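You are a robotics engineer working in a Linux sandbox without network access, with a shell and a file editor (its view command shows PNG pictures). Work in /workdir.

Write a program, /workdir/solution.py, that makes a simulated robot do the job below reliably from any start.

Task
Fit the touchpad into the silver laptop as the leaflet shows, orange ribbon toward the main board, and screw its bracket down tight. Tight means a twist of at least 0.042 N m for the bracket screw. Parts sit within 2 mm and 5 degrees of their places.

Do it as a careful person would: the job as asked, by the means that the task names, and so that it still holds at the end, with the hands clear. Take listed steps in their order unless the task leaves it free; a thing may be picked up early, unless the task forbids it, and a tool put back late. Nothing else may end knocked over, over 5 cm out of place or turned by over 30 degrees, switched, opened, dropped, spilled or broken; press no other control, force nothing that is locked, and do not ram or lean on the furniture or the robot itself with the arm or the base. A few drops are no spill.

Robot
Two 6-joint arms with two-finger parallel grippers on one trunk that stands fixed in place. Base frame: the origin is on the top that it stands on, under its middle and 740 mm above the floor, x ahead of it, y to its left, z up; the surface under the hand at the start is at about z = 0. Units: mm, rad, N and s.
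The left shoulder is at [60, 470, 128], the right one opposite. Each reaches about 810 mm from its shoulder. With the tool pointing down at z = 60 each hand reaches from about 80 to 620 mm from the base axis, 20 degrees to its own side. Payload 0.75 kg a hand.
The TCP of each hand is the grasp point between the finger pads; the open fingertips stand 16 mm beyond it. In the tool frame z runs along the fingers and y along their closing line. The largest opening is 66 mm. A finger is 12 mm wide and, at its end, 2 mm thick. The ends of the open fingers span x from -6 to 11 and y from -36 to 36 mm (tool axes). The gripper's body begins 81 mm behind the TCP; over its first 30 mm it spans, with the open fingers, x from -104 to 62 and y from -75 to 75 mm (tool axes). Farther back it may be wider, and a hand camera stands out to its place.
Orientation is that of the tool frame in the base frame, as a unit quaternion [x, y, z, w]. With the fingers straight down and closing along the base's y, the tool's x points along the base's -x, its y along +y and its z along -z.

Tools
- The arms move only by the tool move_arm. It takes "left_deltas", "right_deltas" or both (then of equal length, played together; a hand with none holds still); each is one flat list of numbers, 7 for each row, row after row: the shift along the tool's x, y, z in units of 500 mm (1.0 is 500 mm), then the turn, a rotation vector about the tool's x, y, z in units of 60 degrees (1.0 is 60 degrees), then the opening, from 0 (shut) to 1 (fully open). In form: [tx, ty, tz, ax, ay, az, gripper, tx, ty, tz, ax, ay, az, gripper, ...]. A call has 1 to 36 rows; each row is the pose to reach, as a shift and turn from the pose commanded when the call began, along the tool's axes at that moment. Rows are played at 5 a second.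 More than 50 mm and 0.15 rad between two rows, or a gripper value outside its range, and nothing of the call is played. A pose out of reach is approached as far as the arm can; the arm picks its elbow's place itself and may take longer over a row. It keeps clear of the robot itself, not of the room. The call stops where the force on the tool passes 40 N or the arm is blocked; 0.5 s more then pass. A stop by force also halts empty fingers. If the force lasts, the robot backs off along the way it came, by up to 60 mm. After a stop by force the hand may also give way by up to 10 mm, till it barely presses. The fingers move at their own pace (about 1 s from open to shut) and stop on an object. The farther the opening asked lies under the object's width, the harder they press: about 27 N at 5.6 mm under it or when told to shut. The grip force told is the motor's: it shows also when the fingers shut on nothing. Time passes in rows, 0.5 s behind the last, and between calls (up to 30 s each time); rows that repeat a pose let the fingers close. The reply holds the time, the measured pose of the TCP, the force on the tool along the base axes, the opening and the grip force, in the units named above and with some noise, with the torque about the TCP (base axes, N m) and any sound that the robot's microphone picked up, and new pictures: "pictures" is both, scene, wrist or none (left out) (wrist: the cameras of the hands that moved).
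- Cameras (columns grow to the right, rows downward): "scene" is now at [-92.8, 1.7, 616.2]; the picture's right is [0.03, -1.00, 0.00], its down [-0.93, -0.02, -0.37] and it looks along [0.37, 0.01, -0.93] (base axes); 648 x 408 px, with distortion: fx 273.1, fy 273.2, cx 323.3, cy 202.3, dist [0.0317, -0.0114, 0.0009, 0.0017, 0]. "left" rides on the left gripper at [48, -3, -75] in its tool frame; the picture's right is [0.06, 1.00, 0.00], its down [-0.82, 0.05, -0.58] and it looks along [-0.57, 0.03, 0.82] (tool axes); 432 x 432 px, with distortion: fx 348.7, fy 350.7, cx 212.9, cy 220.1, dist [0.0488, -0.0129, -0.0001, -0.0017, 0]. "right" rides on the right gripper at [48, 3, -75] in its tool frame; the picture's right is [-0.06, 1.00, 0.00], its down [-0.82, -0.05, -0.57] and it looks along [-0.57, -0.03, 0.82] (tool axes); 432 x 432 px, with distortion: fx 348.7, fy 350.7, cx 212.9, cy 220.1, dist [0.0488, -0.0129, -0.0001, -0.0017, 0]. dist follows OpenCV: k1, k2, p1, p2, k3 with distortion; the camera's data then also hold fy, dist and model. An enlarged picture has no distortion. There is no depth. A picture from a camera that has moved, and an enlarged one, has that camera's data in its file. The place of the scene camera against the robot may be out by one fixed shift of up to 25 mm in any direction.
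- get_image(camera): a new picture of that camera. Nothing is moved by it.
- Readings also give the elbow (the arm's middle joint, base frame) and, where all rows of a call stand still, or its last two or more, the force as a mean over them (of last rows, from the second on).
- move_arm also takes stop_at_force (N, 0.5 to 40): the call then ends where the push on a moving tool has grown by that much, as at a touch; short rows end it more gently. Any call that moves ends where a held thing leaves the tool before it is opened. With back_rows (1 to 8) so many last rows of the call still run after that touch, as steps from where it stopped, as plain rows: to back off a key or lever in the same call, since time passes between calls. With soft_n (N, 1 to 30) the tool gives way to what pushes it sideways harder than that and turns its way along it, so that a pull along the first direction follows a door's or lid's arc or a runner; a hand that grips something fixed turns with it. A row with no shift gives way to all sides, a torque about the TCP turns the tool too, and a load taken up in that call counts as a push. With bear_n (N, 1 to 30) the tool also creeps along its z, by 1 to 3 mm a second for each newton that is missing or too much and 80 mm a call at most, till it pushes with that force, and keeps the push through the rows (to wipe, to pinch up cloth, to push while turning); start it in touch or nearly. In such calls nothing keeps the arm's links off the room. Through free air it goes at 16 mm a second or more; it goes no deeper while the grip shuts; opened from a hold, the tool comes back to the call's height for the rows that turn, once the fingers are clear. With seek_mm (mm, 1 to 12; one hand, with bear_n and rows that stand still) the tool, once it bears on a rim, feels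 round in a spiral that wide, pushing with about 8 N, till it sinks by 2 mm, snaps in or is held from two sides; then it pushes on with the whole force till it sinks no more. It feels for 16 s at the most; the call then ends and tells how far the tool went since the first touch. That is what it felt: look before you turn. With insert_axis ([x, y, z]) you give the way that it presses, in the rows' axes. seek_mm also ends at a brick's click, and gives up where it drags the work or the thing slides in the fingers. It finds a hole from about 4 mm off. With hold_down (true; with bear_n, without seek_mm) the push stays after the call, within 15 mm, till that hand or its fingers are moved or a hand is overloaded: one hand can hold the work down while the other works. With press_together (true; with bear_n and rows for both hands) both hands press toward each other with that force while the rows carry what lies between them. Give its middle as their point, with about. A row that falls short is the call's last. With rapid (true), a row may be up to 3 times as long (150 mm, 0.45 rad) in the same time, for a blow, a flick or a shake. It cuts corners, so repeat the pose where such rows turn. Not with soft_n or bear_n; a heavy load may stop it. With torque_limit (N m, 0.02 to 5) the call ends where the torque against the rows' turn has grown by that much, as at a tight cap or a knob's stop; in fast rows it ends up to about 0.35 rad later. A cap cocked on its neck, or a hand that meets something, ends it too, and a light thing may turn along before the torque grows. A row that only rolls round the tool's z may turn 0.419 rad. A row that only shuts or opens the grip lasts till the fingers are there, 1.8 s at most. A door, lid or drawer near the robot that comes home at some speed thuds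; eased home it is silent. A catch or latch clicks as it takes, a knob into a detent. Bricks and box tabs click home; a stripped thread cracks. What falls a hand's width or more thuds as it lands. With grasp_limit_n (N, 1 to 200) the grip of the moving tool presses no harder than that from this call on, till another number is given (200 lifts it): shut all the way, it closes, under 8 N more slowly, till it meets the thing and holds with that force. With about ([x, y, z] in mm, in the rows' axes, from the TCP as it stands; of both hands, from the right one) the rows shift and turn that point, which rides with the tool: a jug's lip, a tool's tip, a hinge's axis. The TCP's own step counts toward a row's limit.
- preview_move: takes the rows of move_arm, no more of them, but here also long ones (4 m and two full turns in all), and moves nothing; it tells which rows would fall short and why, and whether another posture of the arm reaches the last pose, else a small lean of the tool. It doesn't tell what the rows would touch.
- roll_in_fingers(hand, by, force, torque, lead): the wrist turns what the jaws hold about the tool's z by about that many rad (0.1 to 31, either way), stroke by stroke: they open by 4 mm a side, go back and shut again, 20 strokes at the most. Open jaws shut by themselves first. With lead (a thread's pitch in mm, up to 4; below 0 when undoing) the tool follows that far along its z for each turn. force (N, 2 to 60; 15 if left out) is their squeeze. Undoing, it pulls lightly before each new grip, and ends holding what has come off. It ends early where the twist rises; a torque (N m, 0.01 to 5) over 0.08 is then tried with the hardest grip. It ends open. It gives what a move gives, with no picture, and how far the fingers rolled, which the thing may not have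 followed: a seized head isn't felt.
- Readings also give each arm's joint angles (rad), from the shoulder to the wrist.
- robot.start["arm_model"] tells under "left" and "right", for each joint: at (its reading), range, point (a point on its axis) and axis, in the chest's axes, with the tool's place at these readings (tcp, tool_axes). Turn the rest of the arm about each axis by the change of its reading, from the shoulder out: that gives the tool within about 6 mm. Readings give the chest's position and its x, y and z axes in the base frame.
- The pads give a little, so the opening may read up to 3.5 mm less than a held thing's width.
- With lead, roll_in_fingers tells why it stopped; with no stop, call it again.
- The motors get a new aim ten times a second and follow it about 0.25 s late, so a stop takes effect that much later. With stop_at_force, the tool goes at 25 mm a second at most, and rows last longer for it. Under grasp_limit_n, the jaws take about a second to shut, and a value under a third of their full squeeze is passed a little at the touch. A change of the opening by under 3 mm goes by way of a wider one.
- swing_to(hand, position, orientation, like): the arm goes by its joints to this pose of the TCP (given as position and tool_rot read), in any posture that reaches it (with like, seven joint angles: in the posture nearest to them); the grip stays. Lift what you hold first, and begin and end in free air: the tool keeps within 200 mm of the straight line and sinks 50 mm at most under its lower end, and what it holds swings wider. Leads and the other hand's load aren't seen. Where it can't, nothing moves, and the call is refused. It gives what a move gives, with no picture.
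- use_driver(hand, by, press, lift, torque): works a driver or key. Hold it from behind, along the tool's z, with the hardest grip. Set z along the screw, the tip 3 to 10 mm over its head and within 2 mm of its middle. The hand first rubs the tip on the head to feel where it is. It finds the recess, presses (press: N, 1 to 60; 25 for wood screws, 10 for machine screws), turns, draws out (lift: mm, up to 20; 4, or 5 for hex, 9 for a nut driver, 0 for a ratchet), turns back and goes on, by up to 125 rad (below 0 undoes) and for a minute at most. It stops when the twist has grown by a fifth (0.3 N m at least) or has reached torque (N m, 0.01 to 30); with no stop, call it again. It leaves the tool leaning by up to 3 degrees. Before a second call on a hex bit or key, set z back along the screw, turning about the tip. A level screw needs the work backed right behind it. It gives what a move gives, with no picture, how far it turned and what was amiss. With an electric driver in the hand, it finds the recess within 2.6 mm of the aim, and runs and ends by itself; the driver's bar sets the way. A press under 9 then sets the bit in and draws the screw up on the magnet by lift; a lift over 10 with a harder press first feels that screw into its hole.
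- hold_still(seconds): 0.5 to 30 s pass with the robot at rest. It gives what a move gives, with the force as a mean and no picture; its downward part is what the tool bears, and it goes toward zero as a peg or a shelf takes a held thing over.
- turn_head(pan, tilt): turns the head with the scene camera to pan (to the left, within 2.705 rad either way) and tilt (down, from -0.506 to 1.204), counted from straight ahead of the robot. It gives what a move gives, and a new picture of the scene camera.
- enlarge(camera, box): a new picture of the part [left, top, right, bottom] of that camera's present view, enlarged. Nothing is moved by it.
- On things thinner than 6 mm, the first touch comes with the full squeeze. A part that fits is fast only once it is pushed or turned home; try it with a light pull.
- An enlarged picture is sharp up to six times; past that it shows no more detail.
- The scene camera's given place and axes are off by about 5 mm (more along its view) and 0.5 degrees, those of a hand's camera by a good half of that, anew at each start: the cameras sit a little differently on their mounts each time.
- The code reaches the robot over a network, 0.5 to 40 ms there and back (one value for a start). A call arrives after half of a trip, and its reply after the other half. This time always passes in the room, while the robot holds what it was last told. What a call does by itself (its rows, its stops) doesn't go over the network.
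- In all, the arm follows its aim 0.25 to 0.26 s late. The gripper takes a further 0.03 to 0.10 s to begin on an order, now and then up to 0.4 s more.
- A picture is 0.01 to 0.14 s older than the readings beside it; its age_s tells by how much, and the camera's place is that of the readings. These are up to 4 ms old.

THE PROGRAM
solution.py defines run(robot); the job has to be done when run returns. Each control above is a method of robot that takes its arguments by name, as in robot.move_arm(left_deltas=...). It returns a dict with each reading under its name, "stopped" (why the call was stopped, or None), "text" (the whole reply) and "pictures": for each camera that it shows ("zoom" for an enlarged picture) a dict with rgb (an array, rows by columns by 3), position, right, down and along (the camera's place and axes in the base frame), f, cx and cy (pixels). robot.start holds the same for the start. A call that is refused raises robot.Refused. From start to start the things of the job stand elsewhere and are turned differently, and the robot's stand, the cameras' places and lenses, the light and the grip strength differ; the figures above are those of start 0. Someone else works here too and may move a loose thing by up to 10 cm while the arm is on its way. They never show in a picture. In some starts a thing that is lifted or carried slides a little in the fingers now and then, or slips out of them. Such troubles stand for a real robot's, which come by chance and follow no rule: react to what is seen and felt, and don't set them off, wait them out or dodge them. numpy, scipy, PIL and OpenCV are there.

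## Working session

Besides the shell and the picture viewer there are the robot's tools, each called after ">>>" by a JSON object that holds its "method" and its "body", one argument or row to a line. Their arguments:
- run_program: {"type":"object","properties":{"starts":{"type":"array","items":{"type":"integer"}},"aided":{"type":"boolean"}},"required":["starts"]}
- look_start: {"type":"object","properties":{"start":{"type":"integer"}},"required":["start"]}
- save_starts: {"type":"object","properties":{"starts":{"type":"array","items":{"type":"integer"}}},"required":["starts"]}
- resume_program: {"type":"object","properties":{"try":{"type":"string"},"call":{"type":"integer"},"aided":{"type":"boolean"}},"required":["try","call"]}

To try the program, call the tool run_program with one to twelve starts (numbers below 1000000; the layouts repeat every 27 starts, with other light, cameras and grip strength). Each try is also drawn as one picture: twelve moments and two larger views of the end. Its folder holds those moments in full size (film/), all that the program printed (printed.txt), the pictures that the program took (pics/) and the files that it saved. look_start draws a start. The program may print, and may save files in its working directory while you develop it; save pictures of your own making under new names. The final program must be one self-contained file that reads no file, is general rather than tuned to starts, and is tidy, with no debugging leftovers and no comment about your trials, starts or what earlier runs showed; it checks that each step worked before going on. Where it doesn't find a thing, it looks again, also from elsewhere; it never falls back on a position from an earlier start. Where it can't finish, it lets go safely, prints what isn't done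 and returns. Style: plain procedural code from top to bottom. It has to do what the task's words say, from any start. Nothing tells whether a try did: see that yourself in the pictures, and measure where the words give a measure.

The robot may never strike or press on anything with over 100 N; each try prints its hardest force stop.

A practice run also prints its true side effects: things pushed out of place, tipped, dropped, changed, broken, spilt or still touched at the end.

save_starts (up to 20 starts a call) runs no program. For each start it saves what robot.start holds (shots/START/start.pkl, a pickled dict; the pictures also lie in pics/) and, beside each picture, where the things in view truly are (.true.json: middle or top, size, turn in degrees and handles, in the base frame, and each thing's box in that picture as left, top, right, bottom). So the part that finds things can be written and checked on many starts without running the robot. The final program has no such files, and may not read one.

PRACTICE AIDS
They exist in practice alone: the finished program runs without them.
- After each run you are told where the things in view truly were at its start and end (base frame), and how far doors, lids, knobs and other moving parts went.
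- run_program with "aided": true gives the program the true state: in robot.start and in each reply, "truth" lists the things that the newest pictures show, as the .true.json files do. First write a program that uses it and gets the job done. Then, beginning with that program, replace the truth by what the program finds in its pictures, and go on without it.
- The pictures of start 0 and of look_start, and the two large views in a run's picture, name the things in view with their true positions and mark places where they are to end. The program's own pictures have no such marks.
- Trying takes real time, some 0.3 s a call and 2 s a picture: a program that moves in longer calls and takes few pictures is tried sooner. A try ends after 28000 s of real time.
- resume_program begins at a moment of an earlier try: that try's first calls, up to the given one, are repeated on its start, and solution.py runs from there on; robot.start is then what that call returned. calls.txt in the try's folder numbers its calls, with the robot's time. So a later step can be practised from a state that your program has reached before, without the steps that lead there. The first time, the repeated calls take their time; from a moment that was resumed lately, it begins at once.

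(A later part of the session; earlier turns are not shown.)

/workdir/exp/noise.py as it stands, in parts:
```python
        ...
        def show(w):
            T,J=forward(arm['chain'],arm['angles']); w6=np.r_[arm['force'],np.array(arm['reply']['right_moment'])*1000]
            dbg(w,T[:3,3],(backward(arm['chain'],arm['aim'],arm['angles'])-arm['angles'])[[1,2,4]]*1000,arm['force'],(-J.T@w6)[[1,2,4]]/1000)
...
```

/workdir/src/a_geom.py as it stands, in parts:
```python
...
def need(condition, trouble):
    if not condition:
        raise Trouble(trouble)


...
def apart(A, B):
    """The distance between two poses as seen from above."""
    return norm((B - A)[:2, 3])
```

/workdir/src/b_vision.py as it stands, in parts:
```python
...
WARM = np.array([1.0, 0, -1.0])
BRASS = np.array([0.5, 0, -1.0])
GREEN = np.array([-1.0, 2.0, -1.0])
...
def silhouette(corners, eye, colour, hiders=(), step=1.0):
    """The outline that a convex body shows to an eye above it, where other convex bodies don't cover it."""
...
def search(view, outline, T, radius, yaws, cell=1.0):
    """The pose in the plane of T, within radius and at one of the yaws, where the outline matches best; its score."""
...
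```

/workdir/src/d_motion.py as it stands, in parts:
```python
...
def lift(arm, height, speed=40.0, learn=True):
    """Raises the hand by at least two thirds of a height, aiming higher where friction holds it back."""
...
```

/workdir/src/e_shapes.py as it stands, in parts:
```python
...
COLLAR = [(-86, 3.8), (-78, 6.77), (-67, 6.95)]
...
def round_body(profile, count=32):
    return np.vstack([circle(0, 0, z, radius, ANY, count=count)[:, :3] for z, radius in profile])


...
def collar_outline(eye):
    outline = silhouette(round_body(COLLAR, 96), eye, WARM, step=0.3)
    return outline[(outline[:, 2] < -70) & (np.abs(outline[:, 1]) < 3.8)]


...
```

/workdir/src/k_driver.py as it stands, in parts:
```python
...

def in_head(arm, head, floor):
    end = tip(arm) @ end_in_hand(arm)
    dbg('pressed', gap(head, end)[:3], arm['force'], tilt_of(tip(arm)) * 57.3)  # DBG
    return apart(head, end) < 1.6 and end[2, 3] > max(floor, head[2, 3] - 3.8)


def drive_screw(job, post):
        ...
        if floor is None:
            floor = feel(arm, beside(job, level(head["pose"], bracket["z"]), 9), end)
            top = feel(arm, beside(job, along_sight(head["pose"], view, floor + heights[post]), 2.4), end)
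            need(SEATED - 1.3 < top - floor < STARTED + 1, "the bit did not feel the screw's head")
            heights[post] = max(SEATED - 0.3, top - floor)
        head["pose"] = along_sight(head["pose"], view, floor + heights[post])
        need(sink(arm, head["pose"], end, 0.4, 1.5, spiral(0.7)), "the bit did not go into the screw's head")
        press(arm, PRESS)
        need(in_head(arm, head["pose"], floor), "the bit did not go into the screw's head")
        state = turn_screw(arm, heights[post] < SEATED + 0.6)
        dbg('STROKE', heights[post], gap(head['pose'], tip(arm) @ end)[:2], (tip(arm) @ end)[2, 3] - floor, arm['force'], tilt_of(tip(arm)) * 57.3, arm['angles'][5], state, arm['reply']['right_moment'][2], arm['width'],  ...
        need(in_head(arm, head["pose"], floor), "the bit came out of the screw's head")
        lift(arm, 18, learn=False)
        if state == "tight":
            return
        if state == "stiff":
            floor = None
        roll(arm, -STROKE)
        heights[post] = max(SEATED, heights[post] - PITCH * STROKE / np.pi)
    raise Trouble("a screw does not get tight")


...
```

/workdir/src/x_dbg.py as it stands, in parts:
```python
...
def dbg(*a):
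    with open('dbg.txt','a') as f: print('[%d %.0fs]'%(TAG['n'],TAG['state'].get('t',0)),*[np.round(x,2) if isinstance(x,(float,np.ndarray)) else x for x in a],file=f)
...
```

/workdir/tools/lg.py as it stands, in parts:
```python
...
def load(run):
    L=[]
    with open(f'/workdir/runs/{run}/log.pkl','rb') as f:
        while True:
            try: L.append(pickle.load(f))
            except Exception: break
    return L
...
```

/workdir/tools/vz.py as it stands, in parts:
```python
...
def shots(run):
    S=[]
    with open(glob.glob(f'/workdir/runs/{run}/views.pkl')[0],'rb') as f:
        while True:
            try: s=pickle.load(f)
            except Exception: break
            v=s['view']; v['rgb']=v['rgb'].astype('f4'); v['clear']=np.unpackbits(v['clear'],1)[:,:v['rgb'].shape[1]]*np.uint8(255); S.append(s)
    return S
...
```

```bash
cd /workdir; python3 - <<'E'
from tools.vz import *
L=load('081_start81')
last=None;ld=None
for l in L:
    for t in l.get('truth',[]):
        if t['name'].endswith('laptop') :
            c=(tuple(np.round(t['centre'][:2]).astype(int)),t['yaw'])
            if c!=last: print(l['n'],l['what'],{k:v for k,v in l['kw'].items() if 'deltas' not in k},t['name'],c); last=c
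E
cat src/d_motion.py src/h_travel.py; for d in runs/081_*; do python3 - $d <<'E'
import sys
sys.path.insert(0,'/workdir')
from tools.lg import *
L=load(sys.argv[1][5:]); y=[t['yaw'] for l in L for t in l.get('truth',[]) if t['name'].endswith('screwdriver')]
print(sys.argv[1],y[0],y[-1])
E
done
```

```text
0 start {} silver laptop ((np.int64(208), np.int64(30)), -90.0)
987 move_arm {} silver laptop ((np.int64(208), np.int64(28)), -90.0)
1063 move_arm {} silver laptop ((np.int64(208), np.int64(27)), -90.0)
1073 move_arm {} silver laptop ((np.int64(208), np.int64(25)), -89.0)
# ---------------------------------------------------------------- moving an arm
#
# An arm is a dict. Its "angles" are the joint readings, and the true angles differ from them by "offset" and by
# a sag that grows with reach. Friction makes each joint stop short of its aim: "lag" holds the middle and the
# half width of that dead band, learnt from every move, so that the aim can be set just beyond the goal.

OPEN = 66.0
FINGERTIP = 15.0
ROLL_LIMIT = 3.0
JOINT_STIFFNESS = 3e5


def read_pose(reply, hand):
    return pose(reply[hand + "_position"], Rotation.from_quat(reply[hand + "_tool_rot"]).as_rotvec())


def camera_pose(picture):
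    return pose(picture["position"], turn_of(np.c_[picture["right"], picture["down"], picture["along"]]))


def make_arm(robot, hand):
    start = robot.start
    arm = dict(robot=robot, hand=hand, chain=read_chain(start, hand), aim=read_pose(start, hand), opening=OPEN,
               holds=None, lens=start["pictures"][hand], trim=np.zeros(6), offset=np.zeros(11),
               offset_spread=np.diag(np.square([0.02, 0.015, 0.015, 0.05, 0.03, 0.06, 0.01, 0.005, 20, 20, 3])),
               lag=np.array([[0, 2.5], [-5, 11], [0, 7], [8, 3], [0, 3], [0, 3]]) / 1000,
               lag_spread=np.tile(np.diag([0.005, 0.003]) ** 2, (6, 1, 1)))
    arm["mount"] = at(z=-FINGERTIP) @ inv(arm["aim"]) @ camera_pose(arm["lens"])
    take_readings(arm, start)
    return arm


def take_readings(arm, reply):
    hand = arm["hand"]
    angles = np.array(reply[hand + "_joint angles"])[JOINTS]
    T, jacobian = forward(arm["chain"], angles)
    weight = 1 / np.repeat([0.06, 0.0012], 3)
    rows = np.vstack([jacobian * weight[:, None], np.eye(6) / 0.0006])
    wanted = np.r_[gap(T, read_pose(reply, hand)) * weight, np.zeros(6)]
    arm.update(angles=angles + np.linalg.lstsq(rows, wanted, rcond=None)[0], reply=reply,
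               width=reply[hand + "_gripper_width"], force=np.array(reply[hand + "_wrist_force"]))


def offset_basis(arm, angles):
    """How the true joint angles depend on the six joint offsets and the two sags."""
    levers = -forward(arm["chain"], angles)[1][2] / 450
    return np.c_[np.eye(6), np.diag(levers)[:, 1:3]]


def tip_at(arm, angles):
    """The true pose of the point between the fingertips, on the tool's axis."""
    true = angles + offset_basis(arm, angles) @ arm["offset"][:8]
    return pose(arm["offset"][8:]) @ forward(arm["chain"], true)[0] @ at(z=FINGERTIP)


def tip(arm):
    return tip_at(arm, arm["angles"])


def jacobian_at(arm, point):
    """How a point that rides with the hand shifts and turns with each joint."""
    tool, jacobian = forward(arm["chain"], arm["angles"] + arm["offset"][:6])
    jacobian[:3] += np.cross(jacobian[3:].T, point - arm["offset"][8:] - tool[:3, 3]).T
    return jacobian


def angles_for(arm, T, near):
    tool = pose(-arm["offset"][8:]) @ T @ at(z=-FINGERTIP)
    true = backward(arm["chain"], tool, near + arm["offset"][:6])
    angles = true - offset_basis(arm, true - arm["offset"][:6]) @ arm["offset"][:8]
    angles[5] = np.clip(wrap(angles[5]), -ROLL_LIMIT, ROLL_LIMIT)
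    return angles


def bearing(arm, T):
    """The direction from the shoulder to a pose: the yaw that the hand has there when its wrist is not rolled."""
    x, y = T[:2, 3] - arm["chain"]["points"][0, :2]
    return float(np.arctan2(y, x))


def lose_aim(arm):
    """After a call that moved the aim by itself, takes the aim to be where the arm rests."""
    lag = 0 if "now the measured one" in arm["reply"]["text"] else arm["lag"][:, 0]
    arm["aim"] = forward(arm["chain"], arm["angles"] + lag)[0]
    arm["lag_spread"][:, 0, 0] += 0.008 ** 2


def learn_lag(arm, before, wanted):
    lag = backward(arm["chain"], arm["aim"], arm["angles"]) - arm["angles"]
    moved = arm["angles"] - before
    drift = 0.0004 + 0.01 * min(norm(moved[:5]), 0.6)
    for j, spread in enumerate(arm["lag_spread"]):
        spread += np.diag([drift, drift / 2]) ** 2
        sliding = abs(moved[j]) > 0.002
        row = np.array([1, np.sign(moved[j] if sliding else wanted[j] - before[j])])
        surprise = lag[j] - row @ arm["lag"][j]
        if sliding or surprise * row[1] > 0:
            gain = spread @ row / (row @ spread @ row + 0.003 ** 2)
            arm["lag"][j] += gain * surprise
            spread -= np.outer(gain, row @ spread)
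    arm["trim"] = np.zeros(6)
    arm["lag"][:, 1] = np.clip(arm["lag"][:, 1], 0.001, [0.005, 0.02, 0.016, 0.005, 0.007, 0.005])


def rows_for(arm, aims):
    """A row for each aim (a pose of the tool as the motors read it)."""
    rows, turn = [], np.zeros(3)
    for aim in aims:
        step = inv(arm["aim"]) @ aim
        short = turn_of(step)
        long = short - 2 * np.pi * short / (norm(short) + 1e-9)
        turn = long if norm(short) > 0.3 and norm(long - turn) < norm(short - turn) else short
        rows += [*(step[:3, 3] / 500), *(turn / (np.pi / 3)), np.clip(arm["opening"] / OPEN, 0, 1)]
    return {arm["hand"] + "_deltas": [float(v) for v in rows]}


def send(arm, aims, **options):
    """Plays the aims. Tells whether all were played in full."""
    reply = arm["robot"].move_arm(**rows_for(arm, aims), **options)
    take_readings(arm, reply)
    whole = not reply["stopped"] and "out of reach" not in reply["text"]
    arm["aim"] = aims[-1]
    if not whole:
        dbg('STOP', notes(reply), tip(arm)[:3, 3], arm['force'])  # DBG
        lose_aim(arm)
    thing = arm["holds"]
    if thing and ("left the tool" in reply["text"] or arm["width"] < thing["width"] / 2):
        thing["pose"] = level(tip(arm) @ thing["held"], 10)
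        arm["holds"] = None
        raise Trouble(f"the {thing['name']} slipped out of the fingers")
    return whole


def reaches(arm, poses):
    """Tells whether the fingertips can go through the poses, with room toward the trunk and toward the shoulder."""
    angles = angles_for(arm, poses[0], arm["angles"])
    aims = [arm["aim"] @ at(yaw=part * (angles[5] - arm["angles"][5])) for part in (0.25, 0.5, 0.75, 1)]
    for T in poses:
        for body, margin in (((0, 0), 12), (arm["chain"]["points"][0, :2], 6)):
            inward = np.r_[body + arm["offset"][8:10] - T[:2, 3], 0]
            angles = angles_for(arm, pose(margin * inward / norm(inward)) @ T, angles)
            aims.append(forward(arm["chain"], angles)[0])
    return "would fall short" not in arm["robot"].preview_move(**rows_for(arm, aims))["text"]


def follow(arm, path, learn=True, **options):
    """Takes the joints through a list of angles, each aim set beyond its goal by the joint's lag."""
    before = arm["angles"]
    steps = np.diff([before, *path], axis=0)
    beyond = arm["lag"][:, 0] + arm["lag"][:, 1] * np.clip(steps * len(path) / 0.0008, -1, 1)
    whole = send(arm, [forward(arm["chain"], angles)[0] for angles in path + beyond], **options)
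    if learn and whole:
        learn_lag(arm, before, path[-1])
    return whole


def line_of_poses(arm, start, goal, speed):
    """A pose for each row of a straight move at up to speed (mm/s). The wrist rolls the way that it has room."""
    roll = angles_for(arm, goal, arm["angles"])[5] - angles_for(arm, start, arm["angles"])[5]
    way = gap(start, goal @ at(yaw=-roll))
    turn = max(norm(way[3:] + roll * T[:3, 2]) for T in (start, goal))
    count = int(np.ceil(1.5 * max(norm(way[:3]) / (speed * 0.2), turn / 0.12, 0.1)))
    parts = np.arange(1, count + 1) / count
    return [pose(start[:3, 3] + part * way[:3], turn_of(pose(turn=part * way[3:]) @ start)) @ at(yaw=part * roll)
            for part in parts ** 2 * (3 - 2 * parts)]


def move(arm, goal, speed=150.0, **options):
    """Takes the fingertips to a pose along a straight line. Tells whether nothing stopped them."""
    path = [arm["angles"]]
    for T in line_of_poses(arm, tip(arm), goal, speed):
        path.append(angles_for(arm, T, path[-1]))
    return all(follow(arm, piece, **options) for piece in np.array_split(path[1:], (len(path) + 34) // 36))


def lift(arm, height, speed=40.0, learn=True):
    """Raises the hand by at least two thirds of a height, aiming higher where friction holds it back."""
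    goal = aim = at(z=height) @ tip(arm)
    for _ in range(3):
        move(arm, aim, speed, learn=learn)
        short = gap(tip(arm), goal)[2]
        if short < height / 3:
            return
        dbg('SHORT LIFT', height, short)  # DBG
        aim = at(z=min(short, 10)) @ aim
    raise Trouble(f"the {arm['hand']} hand did not come up")


def relax(arm):
    """Sets each joint's aim to the middle of its dead band, where the arm neither presses nor creeps."""
    return follow(arm, [arm["angles"]], learn=False)


def settle(arm, goal, within, turn, point=(0, 0, 0), tries=25):
    """Nudges a point that rides with the fingertips to its goal, within limits along their axes. Tells if it did."""
    for _ in range(tries):
        now = tip(arm)
        miss = gap(now @ pose(point), goal @ pose(point))
        if (np.abs(miss[:3] @ goal[:3, :3]) < within).all() and np.abs(miss[3:]).max() < turn:
            return relax(arm)
        jacobian = jacobian_at(arm, apply(now, point))
        step = np.linalg.solve(jacobian, miss)
        step[3:] *= np.abs(step[3:]) > 0.6 * turn
        step[:3] = np.linalg.solve(jacobian[:3, :3], miss[:3] - jacobian[:3, 3:] @ step[3:])
        if not follow(arm, [arm["angles"] + step * min(1, 0.04 / norm(step))]):
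            break
    return False


def ways_up(jacobian, elbow):
    """The changes of the joints that raise a point by 1 mm: one to lift it off, and one to be undone as it lands.

    A nearly straight arm lifts off by its shoulder alone, so that it drags nothing. It would hardly turn the
    shoulder for a straight way down, so it is made to, and the other joints make up for it."""
    rise = inv(jacobian)[:, 2]
    if elbow > 1.1:
        return rise, rise
    idle = np.r_[0, 1, np.linalg.solve(jacobian[:3, 2:5], -jacobian[:3, 1]), 0]
    return np.eye(6)[1] / jacobian[2, 1], rise - (0.0035 + rise[1]) * idle


def tap(arm, place, end, push, gain=0.4):
    """Lifts an end (a pose in the hand) and sets it down on a place, aiming push below it. Gives the miss.

    The same long way down each time leaves the joints with the same lag, so a trim can take up a share (gain) of
    the miss: sideways by the wrist, and in height if the tap is aimed to end in the air."""
    jacobian = jacobian_at(arm, (tip(arm) @ end)[:3, 3])
    away, rise = ways_up(jacobian, arm["angles"][2])
    goal = angles_for(arm, place @ inv(end), arm["angles"]) + arm["trim"]
    path = [arm["angles"] + max(1, z - gap(place, tip(arm) @ end)[2]) * away for z in (5, 9, 11)]
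    path += [goal + z * rise for z in (16, 17, *np.linspace(13, -push, 5))]
    need(follow(arm, path, learn=False), "the arm was stopped as it tapped")
    miss = gap(place, tip(arm) @ end)[:3]
    arm["trim"][3:5] -= gain * np.linalg.solve(jacobian[:2, 3:5], np.clip(miss[:2], -4, 4))
    if push < -3:
        arm["trim"] -= gain * (miss[2] + push) * rise
    dbg('tap', push, miss, arm['force'][2], tilt_of(tip(arm)) * 57.3)  # DBG
    return miss


def feel(arm, place, end):
    """Taps lower and lower, until a flat place has twice held the end back. Gives the height at which it does."""
    for gain in (0.8, 0.5, 0.5, 0.5):
        if abs(tap(arm, place, end, -4, gain)[2] - 4) < 1.5 - gain:
            break
    push, touches = 1.0, [np.inf]
    for _ in range(12):
        height = tap(arm, place, end, push)[2]
        if height + push > 0.7:
            if min(abs(height - touch) for touch in touches) < 0.25:
                return place[2, 3] + height
            touches.append(height)
        push = 1.6 - height
        if push > 9:
            break
    raise Trouble("the hand felt nothing firm under it")


def spiral(width):
    """Shifts that stay at the middle at first, and then wind outward."""
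    radii = np.sqrt([0, 0, *np.arange(0, width ** 2, 0.1 * width)])
    return [radius * at(yaw=2.4 * k)[:3, 0] for k, radius in enumerate(radii)]


def sink(arm, mouth, end, least, play, shifts):
    """Taps at shifts from a hole's mouth until the end sinks by least, within play of it. Tells whether it did."""
    for shift in shifts:
        trim = arm["trim"].copy()
        miss = tap(arm, pose(shift) @ mouth, end, least + 1.2) + shift
        if norm(miss[:2]) < play and miss[2] < -least:
            arm["trim"] = trim
            return True
    return False


def grip(arm, opening):
    arm["opening"] = opening
    send(arm, [arm["aim"]] * 2)


def hold(arm, thing):
    thing["held"] = inv(tip(arm)) @ thing["pose"]
    thing["held"][1, 3] = 0
    thing["taken_from"] = thing["pose"]
    arm["holds"] = thing


def end_in_hand(arm):
    """The lower end of the held screw or screwdriver. Its lean is left out, so that the hand stays upright."""
    return over(pose(apply(arm["holds"]["held"], (0, 0, -arm["holds"]["length"]))))


def grab(arm, thing):
    grip(arm, 0)
    dbg('grab', thing['name'], arm['width'], gap(np.eye(4), inv(tip(arm)) @ over(thing["pose"])) * DEG)  # DBG
    if abs(arm["width"] - thing["width"]) > 1 + thing["width"] / 15:
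        grip(arm, thing["width"] + 12)
        raise Trouble(f"the fingers did not get hold of the {thing['name']}")
    hold(arm, thing)


def release(arm, opening):
    thing, arm["holds"] = arm["holds"], None
    thing["pose"] = tip(arm) @ thing["held"]
    grip(arm, opening)


def press(arm, force):
    """Moves each joint's aim on by as much as the joint gives under a force (N) from below."""
    aim = backward(arm["chain"], arm["aim"], arm["angles"])
    load = -jacobian_at(arm, tip(arm)[:3, 3])[2] * force / JOINT_STIFFNESS
    send(arm, [forward(arm["chain"], aim + part * load)[0] for part in (0.4, 0.7, 1)])


def roll(arm, angle, step=0.41, **options):
    """Rolls the wrist to an angle, by step in each row."""
    turn = np.clip(angle - arm["angles"][5], -34 * step, 34 * step)
    send(arm, [arm["aim"] @ at(yaw=yaw) for yaw in np.linspace(0, turn, int(abs(turn) / step) + 2)[1:]], **options)


def twist(arm, angle, point):
    """Rolls the wrist to an angle, and bends it so that a point beside its axis stays where it is."""
    aim, angles, aims = backward(arm["chain"], arm["aim"], arm["angles"]), arm["angles"].copy(), []
    place = apply(tip(arm), point)
    wrist = jacobian_at(arm, place)[:2, 3:5]
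    for angles[5] in np.linspace(angles[5], angle, 37)[1:]:
        step = np.linalg.solve(wrist, (place - apply(tip_at(arm, angles), point))[:2])
        angles[3:5] += step
        aim[3:] = angles[3:] + arm["lag"][3:, 0] + arm["lag"][3:, 1] * np.clip(np.r_[step, 1] / 0.0005, -1, 1)
        aims.append(forward(arm["chain"], aim)[0])
    send(arm, aims)


# ---------------------------------------------------------------- getting to a thing


def driver_gap(job, arm, T):
    """How far the hand at pose T stays from the screwdriver in its stand."""
    if arm["holds"] is job["driver"]:
        return np.inf
    half = arm["opening"] / 2
    hand = [((-13, -half - 14, -30), (15, half + 14, 0)), ((-27, -half - 36, -96), (25, half + 36, -30)),
            ((-25, -75, -250), (25, 75, -96)), ((-104, -24, -250), (62, 24, -80))]
    axis = apply(inv(T) @ job["stand"]["pose"], np.outer(np.linspace(0, DRIVER_LENGTH, 18), (0, 0, 1)))
    return min(np.linalg.norm(axis - np.clip(axis, *corners), axis=1).min() for corners in hand) - 10


def in_reach(arm, T):
    """A pose, drawn toward the shoulder if the arm would have to stretch for it."""
    excess = apart(T, pose(arm["chain"]["points"][0] + arm["offset"][8:])) + 0.4 * T[2, 3] - 610
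    return pose(-max(0, excess) * at(yaw=bearing(arm, T))[:3, 0]) @ T


def route(job, arm, goal, height, detour):
    """The corners of a way up and across to a pose, as much higher as the screwdriver needs, and poses along it."""
    start, end = (in_reach(arm, raised(T, height)) for T in (tip(arm), goal))
    corners = [start, at(detour) @ start, at(detour) @ end, end]
    poses = [T for A, B in zip(corners, corners[1:]) for T in line_of_poses(arm, A, B, 100)]
    if height < 175 and min(driver_gap(job, arm, T) for T in poses) < 25:
        return route(job, arm, goal, height + 20, detour)
    return corners, poses


def travel(job, arm, goal, height=50):
    """Goes up, across and down to a pose, by a detour to the front where the robot's own body is in the way."""
    for detour in (0, 40, 80, 120, 0):
        corners, poses = route(job, arm, goal, height, detour)
        if apart(tip(arm), goal) < 30 or reaches(arm, poses[::len(poses) // 16 + 1]):
            break
        dbg('DETOUR', detour, tip(arm)[:3, 3], goal[:3, 3])  # DBG
    for T in corners + [goal]:
        if norm(gap(tip(arm), T) * np.repeat([1, 100], 3)) > 3:
            move(arm, T)
            need(not arm["reply"]["stopped"] and apart(tip(arm), T) < 20, f"the {arm['hand']} arm was stopped")


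def clear_hands(job):
    """Takes both arms out of the head camera's view and out of each other's way."""
    for arm, side in ((job["left"], 1), (job["right"], -1)):
        home = over(at(290, 300 * side, 260), yaw=-0.6 * side)
        if norm(gap(tip(arm), home)[:3]) > 20:
            move(arm, raised(tip(arm), 180))
            travel(job, arm, home, 180)


def find(job, thing):
    clear_hands(job)
    need(survey(job["robot"], thing), f"the {thing['name']} was not found")


def expect(job, thing, seen):
    """If a hand's camera has not seen a thing, searches the table for it, so that the step can begin anew."""
    if not seen:
        find(job, thing)
        raise Trouble(f"the hand's camera did not see what it expected at the {thing['name']}")


def reach_for(job, arm, thing, grasps, height, aside=0):
    """Brings the hand to a height above a thing, and follows the thing if it is no longer where it was.

    grasps(arm, thing) lists poses of the hand in the thing's frame; gives the first that the arm has room for,
    there and also aside along the thing."""
    for _ in range(4):
        before = thing["pose"]
        for grasp in grasps(arm, thing):
            way_down = [at(z=z) @ before @ grasp for z in (height, height / 2, 0)]
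            clear = thing is job["stand"] or min(driver_gap(job, arm, T) for T in way_down) > 12
            if clear and reaches(arm, way_down + [at(z=z) @ before @ at(aside) @ grasp for z in (20, 0)]):
                break
        else:
            raise Trouble(f"the {thing['name']} lies where the arm can't take it")
        dbg('grasp', thing['name'], (before @ grasp)[:3, 3], angles_for(arm, before @ grasp, arm['angles'])[5], tilt_of(grasp))  # DBG
        travel(job, arm, way_down[0])
        view = look(arm)
        if not locate(thing, view, 15, 0.1) and not locate(thing, view, 120, np.pi, heights=(-8, 0, 8)):
            find(job, thing)
        elif apart(before, thing["pose"]) < 15 and norm(gap(before, thing["pose"])[3:]) < 0.15:
            return grasp
    raise Trouble(f"the hand's camera did not find the {thing['name']}")


def calibrate(job, arm):
    """Learns the arm's offsets and its camera's place from views of the laptop and of its own fingertips."""
    seat = job["seat"]
    side, yaw = (1, np.pi) if arm["hand"] == "right" else (-1, 0)
    arm["opening"] = OPEN
    travel(job, arm, over(seat["pose"], 20 * side, 0, 120, yaw), 190)
    expect(job, seat, sight(arm, seat, look(arm), 75, 0.2))
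    arm["opening"] = 58
    travel(job, arm, over(seat["pose"], 105 * side, 8, 17, yaw))
    need(find_fingers(arm), f"the {arm['hand']} hand's camera did not find its fingers")
    arm["offset_spread"] += np.diag(np.square([0.003] * 8 + [4] * 3))
    sight(arm, seat, look(arm), 8)
    arm["opening"] = OPEN
    move(arm, over(seat["pose"], 30 * side, 0, 50, yaw))
    expect(job, seat, sight(arm, seat, look(arm), 8))


runs/081_start78 -77.0 -79.0
runs/081_start81 -85.0 -46.0
runs/081_start82 -91.0 -91.0
runs/081_start83 -116.0 -112.0
runs/081_start84 -93.0 -91.0
runs/081_start85 -78.0 -74.0
runs/081_start86 -95.0 -96.0
runs/081_start87 -111.0 -115.0
runs/081_start88 -87.0 -90.0
runs/081_start89 -83.0 -83.0
runs/081_start90 -128.0 -130.0
runs/081_start91 -70.0 -73.0
```

```bash
cd /workdir; cp -r src old/src8; python3 - <<'E'
from tools.ed import *
sub('b_vision.py','BRASS = np.array','RED = np.array([1.0, -1.2, 0])\nBRASS = np.array')
sub('e_shapes.py','silhouette(round_body(COLLAR, 96), eye, WARM, step=0.3)','silhouette(round_body(COLLAR, 96), eye, RED, step=0.3)')
sub('k_driver.py','def in_head(arm, head, floor):','def in_head(arm, head, floor, play):',
'apart(head, end) < 1.6 and','apart(head, end) < play and',
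'need(in_head(arm, head["pose"], floor), "the bit did not go','need(in_head(arm, head["pose"], floor, 1.6), "the bit did not go',
'''        need(in_head(arm, head["pose"], floor), "the bit came out of the screw's head")
        lift(arm, 18, learn=False)
''','''        stayed_in = in_head(arm, head["pose"], floor, 3.2 if state == "tight" else 1.6)
        lift(arm, 18, learn=False)
        need(stayed_in, "the bit came out of the screw's head")
''')
E
python3 - <<'E'
import glob,re,collections,numpy as np
R=collections.defaultdict(list)
for d in sorted(glob.glob('/workdir/runs/06[68]_*')+glob.glob('/workdir/runs/073_*')+glob.glob('/workdir/runs/081_*')):
    step=''
    for l in open(d+'/dbg.txt'):
        m=re.search(r'STEP ([a-z ]+)',l)
        if m: step=m.group(1).strip()
        m=re.match(r"\[(\d+) \d+s\] locate ([a-z' ]+) (-?[\d.]+) ([\d.]+)",l)
        if m and m.group(2)!='bit': R[step,m.group(2)].append((float(m.group(4)),d[-11:].replace('_start','/')+':'+m.group(1)))
        m=re.match(r"\[(\d+) \d+s\] fingers (-?[\d.]+) ([\d.]+)",l)
        if m: R[step,'fingers'].append((float(m.group(3)),d[-11:].replace('_start','/')+':'+m.group(1)))
for k,v in R.items():
    v.sort(); print(k,len(v),'p5 %.2f p50 %.2f'%(v[len(v)//20][0],v[len(v)//2][0]),' '.join('%.2f %s'%x for x in v[:5]))
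E
grep -n "def make_thing" -A10 src/*.py
```

```text
('find the things', 'laptop') 48 p5 0.98 p50 1.00 0.98 066/44:10 0.98 073/65:9 0.98 073/79:10 0.98 081/86:11 0.99 066/42:9
('find the things', "screwdriver's stand") 84 p5 0.10 p50 0.95 0.00 081/85:14 0.10 068/54:13 0.10 068/54:13 0.10 068/57:14 0.10 068/57:14
('find the things', 'touchpad') 48 p5 0.88 p50 0.96 0.86 068/53:18 0.87 /066/4:18 0.88 081/84:19 0.90 073/70:19 0.91 066/45:19
('find the things', 'bracket') 58 p5 0.26 p50 1.00 0.26 073/80:23 0.26 073/80:23 0.26 073/80:25 0.26 081/90:20 0.26 081/90:20
('measure the left arm', 'laptop') 144 p5 0.99 p50 1.00 0.97 073/71:33 0.98 066/48:36 0.98 066/51:32 0.98 068/59:36 0.98 068/60:34
('measure the left arm', 'fingers') 48 p5 0.91 p50 0.97 0.88 081/85:33 0.90 066/42:31 0.91 066/44:32 0.91 073/68:33 0.91 081/81:32
('fit the touchpad', 'touchpad') 316 p5 0.89 p50 0.99 0.09 068/53:59 0.15 /066/4:110 0.20 068/53:59 0.60 068/53:65 0.64 068/53:90
('fit the touchpad', 'laptop') 146 p5 0.80 p50 0.98 0.77 068/47:62 0.78 073/70:62 0.78 081/84:59 0.79 073/66:57 0.79 073/69:59
('fit the bracket', 'bracket') 327 p5 0.56 p50 0.97 0.07 068/49:101 0.27 068/56:100 0.27 068/56:106 0.30 068/56:100 0.30 068/56:106
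('fit the bracket', 'laptop') 144 p5 0.84 p50 0.98 0.79 /066/4:176 0.79 073/70:107 0.79 081/87:104 0.81 073/70:110 0.83 081/87:101
('measure the right arm', "screwdriver's stand") 48 p5 0.92 p50 0.98 0.89 /066/4:200 0.92 066/49:128 0.92 081/84:122 0.94 066/51:118 0.94 068/56:171
('measure the right arm', 'screw rack') 48 p5 0.99 p50 1.00 0.98 081/88:121 0.99 066/42:127 0.99 068/57:160 0.99 068/61:113 0.99 073/67:120
('measure the right arm', 'laptop') 144 p5 0.83 p50 0.92 0.80 081/86:148 0.81 066/51:138 0.82 066/44:139 0.82 068/47:138 0.82 073/67:126
('measure the right arm', 'fingers') 48 p5 0.85 p50 0.90 0.83 081/78:130 0.85 066/51:133 0.85 073/65:131 0.85 073/67:131 0.85 081/81:138
('set screw', 'screw rack') 384 p5 0.97 p50 1.00 0.86 068/49:243 0.91 066/47:153 0.93 066/47:156 0.93 081/78:141 0.94 068/47:144
('set screw', "screw's head") 192 p5 0.97 p50 1.00 0.91 081/89:356 0.94 073/62:332 0.94 073/63:152 0.97 066/47:209 0.97 066/47:321
('set screw', 'screw') 691 p5 0.70 p50 1.00 0.41 068/61:324 0.43 081/81:171 0.49 068/53:223 0.49 068/53:223 0.51 068/54:213
('set screw', 'hole') 198 p5 0.83 p50 0.96 0.77 066/51:219 0.79 068/53:297 0.79 073/71:267 0.79 081/87:245 0.81 /066/4:417
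('check screw', 'bracket') 192 p5 0.76 p50 0.93 0.70 068/53:239 0.70 081/87:203 0.71 066/46:235 0.73 068/47:197 0.73 081/84:296
('check screw', "screw's head") 192 p5 0.92 p50 1.00 0.87 081/78:281 0.89 066/51:325 0.89 073/80:293 0.89 081/90:299 0.90 066/47:250
('tighten screw', "screwdriver's stand") 108 p5 0.89 p50 0.98 0.81 /066/4:441 0.84 073/66:428 0.86 068/53:429 0.86 073/69:397 0.88 066/47:379
('tighten screw', 'screwdriver') 2134 p5 0.84 p50 1.00 0.07 081/87:855 0.12 081/87:835 0.15 081/87:730 0.16 081/87:845 0.17 081/87:742
('tighten screw', "screw's head") 1485 p5 0.93 p50 1.00 0.38 /066/4:771 0.40 /066/4:491 0.42 /066/4:774 0.42 066/51:379 0.46 /066/4:760
('put the screwdriver back', "screwdriver's stand") 96 p5 0.89 p50 0.98 0.77 /066/4:867 0.86 081/84:813 0.89 066/51:1155 0.89 068/53:846 0.89 068/56:964
('put the screwdriver back', 'screwdriver') 168 p5 0.91 p50 1.00 0.84 081/84:803 0.85 081/84:803 0.86 068/54:801 0.86 068/54:801 0.87 081/91:817
('put the screwdriver back', 'socket') 46 p5 0.75 p50 1.00 0.71 081/78:757 0.71 081/81:1226 0.75 068/47:741 0.75 068/53:852 0.96 073/67:849
('tighten screw', 'socket') 20 p5 0.67 p50 1.00 0.67 081/81:1004 0.67 081/81:1139 0.71 081/81:443 0.71 081/81:849 0.79 081/81:1089
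src/g_find.py:4:def make_thing(name, outline, z, side, turn=np.pi, cell=1.0, slack=FREE, least=0.6):
src/g_find.py-5-    """A thing whose origin stands z above the table and that looks the same after twice the turn.
src/g_find.py-6-
src/g_find.py-7-    It counts as seen where the least share of its outline shows; "guesses" are further poses near it from which a
src/g_find.py-8-    fit begins. Until it is found, its pose only tells on which side of the table the search begins."""
src/g_find.py-9-    return dict(name=name, outline=outline, z=z, pose=at(170, 300 * side, z), turn=turn, cell=cell, slack=slack,
src/g_find.py-10-                least=least, guesses=[])
src/g_find.py-11-
src/g_find.py-12-
src/g_find.py-13-def scene_view(robot, head, points):
src/g_find.py-14-    picture = robot.enlarge(camera="scene", box=zoom_box(head, camera_pose(head), points))["pictures"]["zoom"]
```

```bash
cd /workdir; python3 - <<'E'
from tools.vz import *
P=[('081_start78',130,'fingers'),('073_start65',131,'fingers'),('081_start81',1004,'socket'),('081_start78',757,'socket'),('068_start53',239,'bracket'),('081_start87',203,'bracket')]
S=[[s for s in shots(r) if s['n']==n and s['name']==k][0] for r,n,k in P]
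show(S,3,1.4,gamma=.7)
E
cat src/j_screws.py src/i_parts.py
```

```text
# ---------------------------------------------------------------- setting the screws by hand

STROKE = 2.8
PITCH = 0.5
STARTED = 5.7
SEATED = 3.05
PINCH = over(at(), 2.0, 0, 0.75 - HEAD_HEIGHT)


def screw_grasps(arm, rack):
    """At the rack's next screw. The arm wavers toward its shoulder, so the fingers best close across that way."""
    ways = [(0.4, 0), (0, 0.08), (0.8, 0), (2.8, 0), (2.4, 0), (0, 0.16), (1.2, 0), (1.8, 0), (0, 0.24)]
    ways = [(0, 0)] + [(side * turn, side * lean) for turn, lean in ways for side in (1, -1)]
    place = at(rack["screws"][0], 0, RACK_TO_HEAD)
    yaw = bearing(arm, rack["pose"] @ place) - yaw_of(rack["pose"])
    return [place @ at(yaw=yaw + turn) @ pose(turn=(0, lean, 0)) @ PINCH for turn, lean in ways]


def pinch(arm, screw, grasp):
    """Grips a screw by its head, and evenly from both sides, since it tips over otherwise."""
    rim = dict(screw, outline=rim_outline(8, -WARM))
    arm["opening"] = 16
    for _ in range(12):
        goal = screw["pose"] @ grasp
        if apart(tip(arm), goal) > 3:
            tap(arm, goal, at(), -1.5, 0)
        if not settle(arm, goal, (0.8, 0.25, 0.3), 0.02):
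            dbg('unsettled', apply(inv(goal), tip(arm)[:3, 3]))  # DBG
            continue
        if locate(rim, look(arm, apply(screw["pose"], box(16, 16, 0, 0))), 3):
            screw["pose"] = rim["pose"]
        if (np.abs(apply(inv(screw["pose"] @ grasp), tip(arm)[:3, 3])) < (1.5, 0.35, 0.4)).all():
            t0 = near('screw', tip(arm))[-3:]  # DBG
            grip(arm, 0)
            dbg('pinch', arm['width'], apply(inv(screw["pose"] @ grasp), tip(arm)[:3, 3]), t0, near('screw', tip(arm)))  # DBG
            if abs(arm["width"] - screw["width"]) < 0.5:
                return hold(arm, screw)
            grip(arm, 16)
    lift(arm, 14)
    raise Trouble("the fingers did not get hold of the screw")


def take_screw(job):
    arm, rack, screw, head = job["right"], job["rack"], job["screw"], job["head"]
    arm["opening"] = 40
    need(rack["screws"], "no screw is left in the rack")
    x, *others = rack["screws"]
    aside = -15 * np.sign(x)
    grasp = reach_for(job, arm, rack, screw_grasps, 70, aside)
    rack["screws"] = others + [x]
    place = at(x, 0, RACK_TO_HEAD, yaw_of(grasp) + np.pi)
    arm["opening"] = 22
    move(arm, rack["pose"] @ at(z=12) @ grasp, 80)
    view = look(arm, apply(rack["pose"] @ place, box(24, 24, -8, 0)))
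    locate(rack, view, 4, slack=[5, 5, 1, 0.005, 0.005, 0.01])
    head["pose"] = rack["pose"] @ place
    expect(job, rack, locate(head, view, 4))
    ridge = rack["pose"] @ at(aside, 0, -HEAD_HEIGHT) @ inv(rack["pose"]) @ head["pose"]
    arm["opening"] = 3
    top = feel(arm, over(level(ridge, ridge[2, 3])), at(3.5)) + HEAD_HEIGHT
    lift(arm, 12, learn=False)
    screw["pose"] = level(along_sight(head["pose"], view, top), top)
    pinch(arm, screw, inv(place) @ grasp)
    rack.update(screws=others, outline=rack_outline(others))
    lift(arm, 12, 20)


def over_post(job, post, height):
    """The frame at a height above one of the bracket's holes, turned so that the wrist has a full stroke ahead."""
    place = job["bracket"]["pose"] @ at(*post, height)
    return at(*place[:3, 3], bearing(job["right"], place) + STROKE)


def beside(job, place, distance):
    """A place on the bracket, from which the arm gets to the given one without swinging its shoulder."""
    way = distance * at(yaw=bearing(job["right"], place))[:3, 0]
    return min((pose(side * way) @ place for side in (-1, 1)), key=lambda T: apart(T, job["bracket"]["pose"]))


def look_past_screw(arm):
    """Follows the held screw's slide along the fingertips. Gives a view of it and of what lies ahead of it."""
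    view = look(arm, apply(tip(arm) @ at(8), box(16, 14, 0, 0)), fingers=True)
    locate_in_hand(arm, view, 4, [4, 0.01, 0.01, 0.001, 0.001, 0.001])
    dbg('held', arm["holds"]['held'][:3, 3], near('screw', tip(arm)))  # DBG
    return view


def enter_hole(job, post):
    """Brings the held screw's tip into a hole of the bracket. Gives the hole's mouth.

    A tap that misses may shift the laptop, so the hole is located anew after every second one."""
    arm, hole = job["right"], job["hole"]
    hole["pose"], top = over_post(job, post, 0), None
    goal = hole["pose"] @ at(8, 0, 14) @ inv(end_in_hand(arm))
    travel(job, arm, goal, 35 if apart(tip(arm), goal) > 20 else goal[2, 3])
    for shifts in np.array_split(spiral(2.6), 14):
        view, end = look_past_screw(arm), end_in_hand(arm)
        expect(job, job["bracket"], locate(hole, view, 7))
        top = top or feel(arm, beside(job, hole["pose"], 7), end)
        mouth = along_sight(hole["pose"], view, top)
        if sink(arm, mouth, end, 0.7, 5, shifts):
            return mouth
        tap(arm, hole["pose"] @ at(8), end, -14, 0)
    raise Trouble("the screw did not go into its hole")


def straighten(arm, mouth):
    """If the screw has tipped in the fingers, bends the wrist bit by bit until its head is back over the mouth."""
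    for _ in range(9):
        look_past_screw(arm)
        along = tip(arm)[:2, 0]
        lean = gap(mouth, arm["holds"]["pose"])[:2] @ along
        if -1.6 < lean < 0.8:
            return
        dbg('TROUBLE LEAN', lean, gap(mouth, tip(arm) @ end_in_hand(arm))[:3], near('screw', tip(arm)))  # DBG
        aim = backward(arm["chain"], arm["aim"], arm["angles"])
        aim[3:5] -= np.linalg.solve(jacobian_at(arm, tip(arm)[:3, 3])[:2, 3:5], 1.2 * np.sign(lean) * along)
        send(arm, [forward(arm["chain"], aim)[0]] * 2)


def set_screw(job, post):
    """Sets a screw into a hole of the bracket and gives it its first turn."""
    arm = job["right"]
    if arm["holds"]:
        roll(arm, arm["angles"][5] - 0.2)  # Frees the screw if its thread has already caught.
    else:
        take_screw(job)
    mouth = enter_hole(job, post)
    dbg('sunk', gap(mouth, tip(arm) @ end_in_hand(arm))[:3], near('screw', tip(arm)))  # DBG
    press(arm, 4)
    dbg('pressed', gap(mouth, tip(arm) @ end_in_hand(arm))[:3], mouth[2, 3] - job["bracket"]["z"], near('screw', tip(arm)))  # DBG
    down = gap(mouth, tip(arm) @ end_in_hand(arm))[2] < -1.5
    if not down and mouth[2, 3] < job["bracket"]["z"] - 1.7:
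        grip(arm, 7.3)  # The screw sits so deep in the fingers that they land first: let it drop a little.
        grip(arm, 0)
    need(down, "the screw did not go down to its thread")
    straighten(arm, mouth)
    T0 = tip(arm) @ end_in_hand(arm)  # DBG
    twist(arm, 1.9, job["screw"]["held"][:3, 3])
    dbg('rolled', gap(T0, tip(arm) @ end_in_hand(arm))[:3], arm['width'], near('screw', tip(arm)))  # DBG
    relax(arm)
    release(arm, 11)
    lift(arm, 15, 30)


def check_screw(job, post):
    """Makes sure that a screw stands upright in its hole."""
    arm, head, bracket = job["right"], job["head"], job["bracket"]
    goal = over(over_post(job, post, 18), yaw=-STROKE)
    arm["opening"] = OPEN
    travel(job, arm, goal, 50 if apart(tip(arm), goal) > 20 else 0)
    view = look(arm, apply(over_post(job, post, 0), box(36, 36, 0, 0)))
    expect(job, bracket, locate(bracket, view, 8, slack=LEVEL))
    bracket["pose"] = level(bracket["pose"], bracket["z"])
    head["pose"] = place = over_post(job, post, STARTED)
    need(locate(head, view, 6) and apart(head["pose"], place) < 1.8, "a screw does not stand upright in its hole")
    dbg('STARTED', gap(place, head['pose'])[:2], near('screw', head['pose']))  # DBG


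# ---------------------------------------------------------------- the touchpad and the bracket


def part_grasps(arm, part):
    """Across the part: at its middle if possible, else toward its far end, with the hand leaning outward."""
    return [over(at(), shift, 0, -part["depth"], 0, lean)
            for shift, lean in ((3.7, 0), (14, 0), (24, 0), (14, 0.2), (24, 0.2), (30, 0.35), (30, 0.5))]


def take_part(job, part):
    arm = job["left"]
    arm["opening"] = OPEN
    grasp = reach_for(job, arm, part, part_grasps, 80)
    for height, speed in ((22, 150), (0, 30)):
        move(arm, part["pose"] @ at(z=height) @ grasp, speed)
        need(locate(part, look(arm), 4), f"the {part['name']} was gone when the hand came down")
    settle(arm, part["pose"] @ grasp, (1.3, 1.3, 0.7), 0.02, tries=8)
    grab(arm, part)
    part["outline"] = part["later_outline"]
    lift(arm, 25, 60)


def check_part(job, part):
    """Looks at a part in the laptop. Tells whether it lies flat in its place."""
    arm, seat = job["left"], job["seat"]
    arm["opening"] = OPEN
    move(arm, over(seat["pose"], -30, 0, 50))
    view = look(arm)
    laptop = dict(seat, outline=part["around"])
    need(locate(part, view, 8, 0.1), f"the {part['name']} was not seen in the laptop")
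    need(locate(laptop, view, 4, slack=[20, 20, 0.5, 0.003, 0.003, 0.02]), "the laptop was not seen")
    miss = gap(at(z=part["top"]), inv(laptop["pose"]) @ part["pose"])
    dbg('PLACED', part['name'], miss * DEG, tr(part['name'], 'laptop'))  # DBG
    return norm(miss[:2]) < 1.5 and abs(miss[2]) < 2.0 and np.abs(miss[3:]).max() < 0.02


def fit_part(job, part):
    arm, seat = job["left"], job["seat"]
    if not arm["holds"]:
        take_part(job, part)
    for height in (18, 9):
        goal = seat["pose"] @ at(z=part["top"] + height) @ inv(part["held"])
        travel(job, arm, goal, 45 if apart(tip(arm), goal) > 15 else 0)
        view = look(arm)
        need(locate_in_hand(arm, view, 15), f"the {part['name']} was not seen in the fingers")
        hide(view, apply(part["pose"], part["body"]), 3)
        expect(job, seat, locate(seat, view, 4, slack=[20, 20, 0.3, 0.003, 0.003, 0.01]))
        seat["pose"] = level(seat["pose"], seat["z"])
    goal = seat["pose"] @ at(z=part["top"]) @ inv(part["held"])
    settle(arm, at(z=7) @ goal, (0.5, 0.5, 1.5), 0.012, part["held"][:3, 3])
    for height in (3, 0, -0.7):
        move(arm, at(z=height) @ goal, 10)
        dbg('lower', height, gap(goal, tip(arm)) * DEG, arm['force'])  # DBG
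    need(min(apart(goal, tip(arm)), gap(goal, tip(arm))[2]) < 1.6, f"the {part['name']} came down beside its place")
    release(arm, part["width"] + 9)
    lift(arm, 25)
    need(check_part(job, part), f"the {part['name']} does not lie flat in its place")
    seat["outline"] = part["around"]
```

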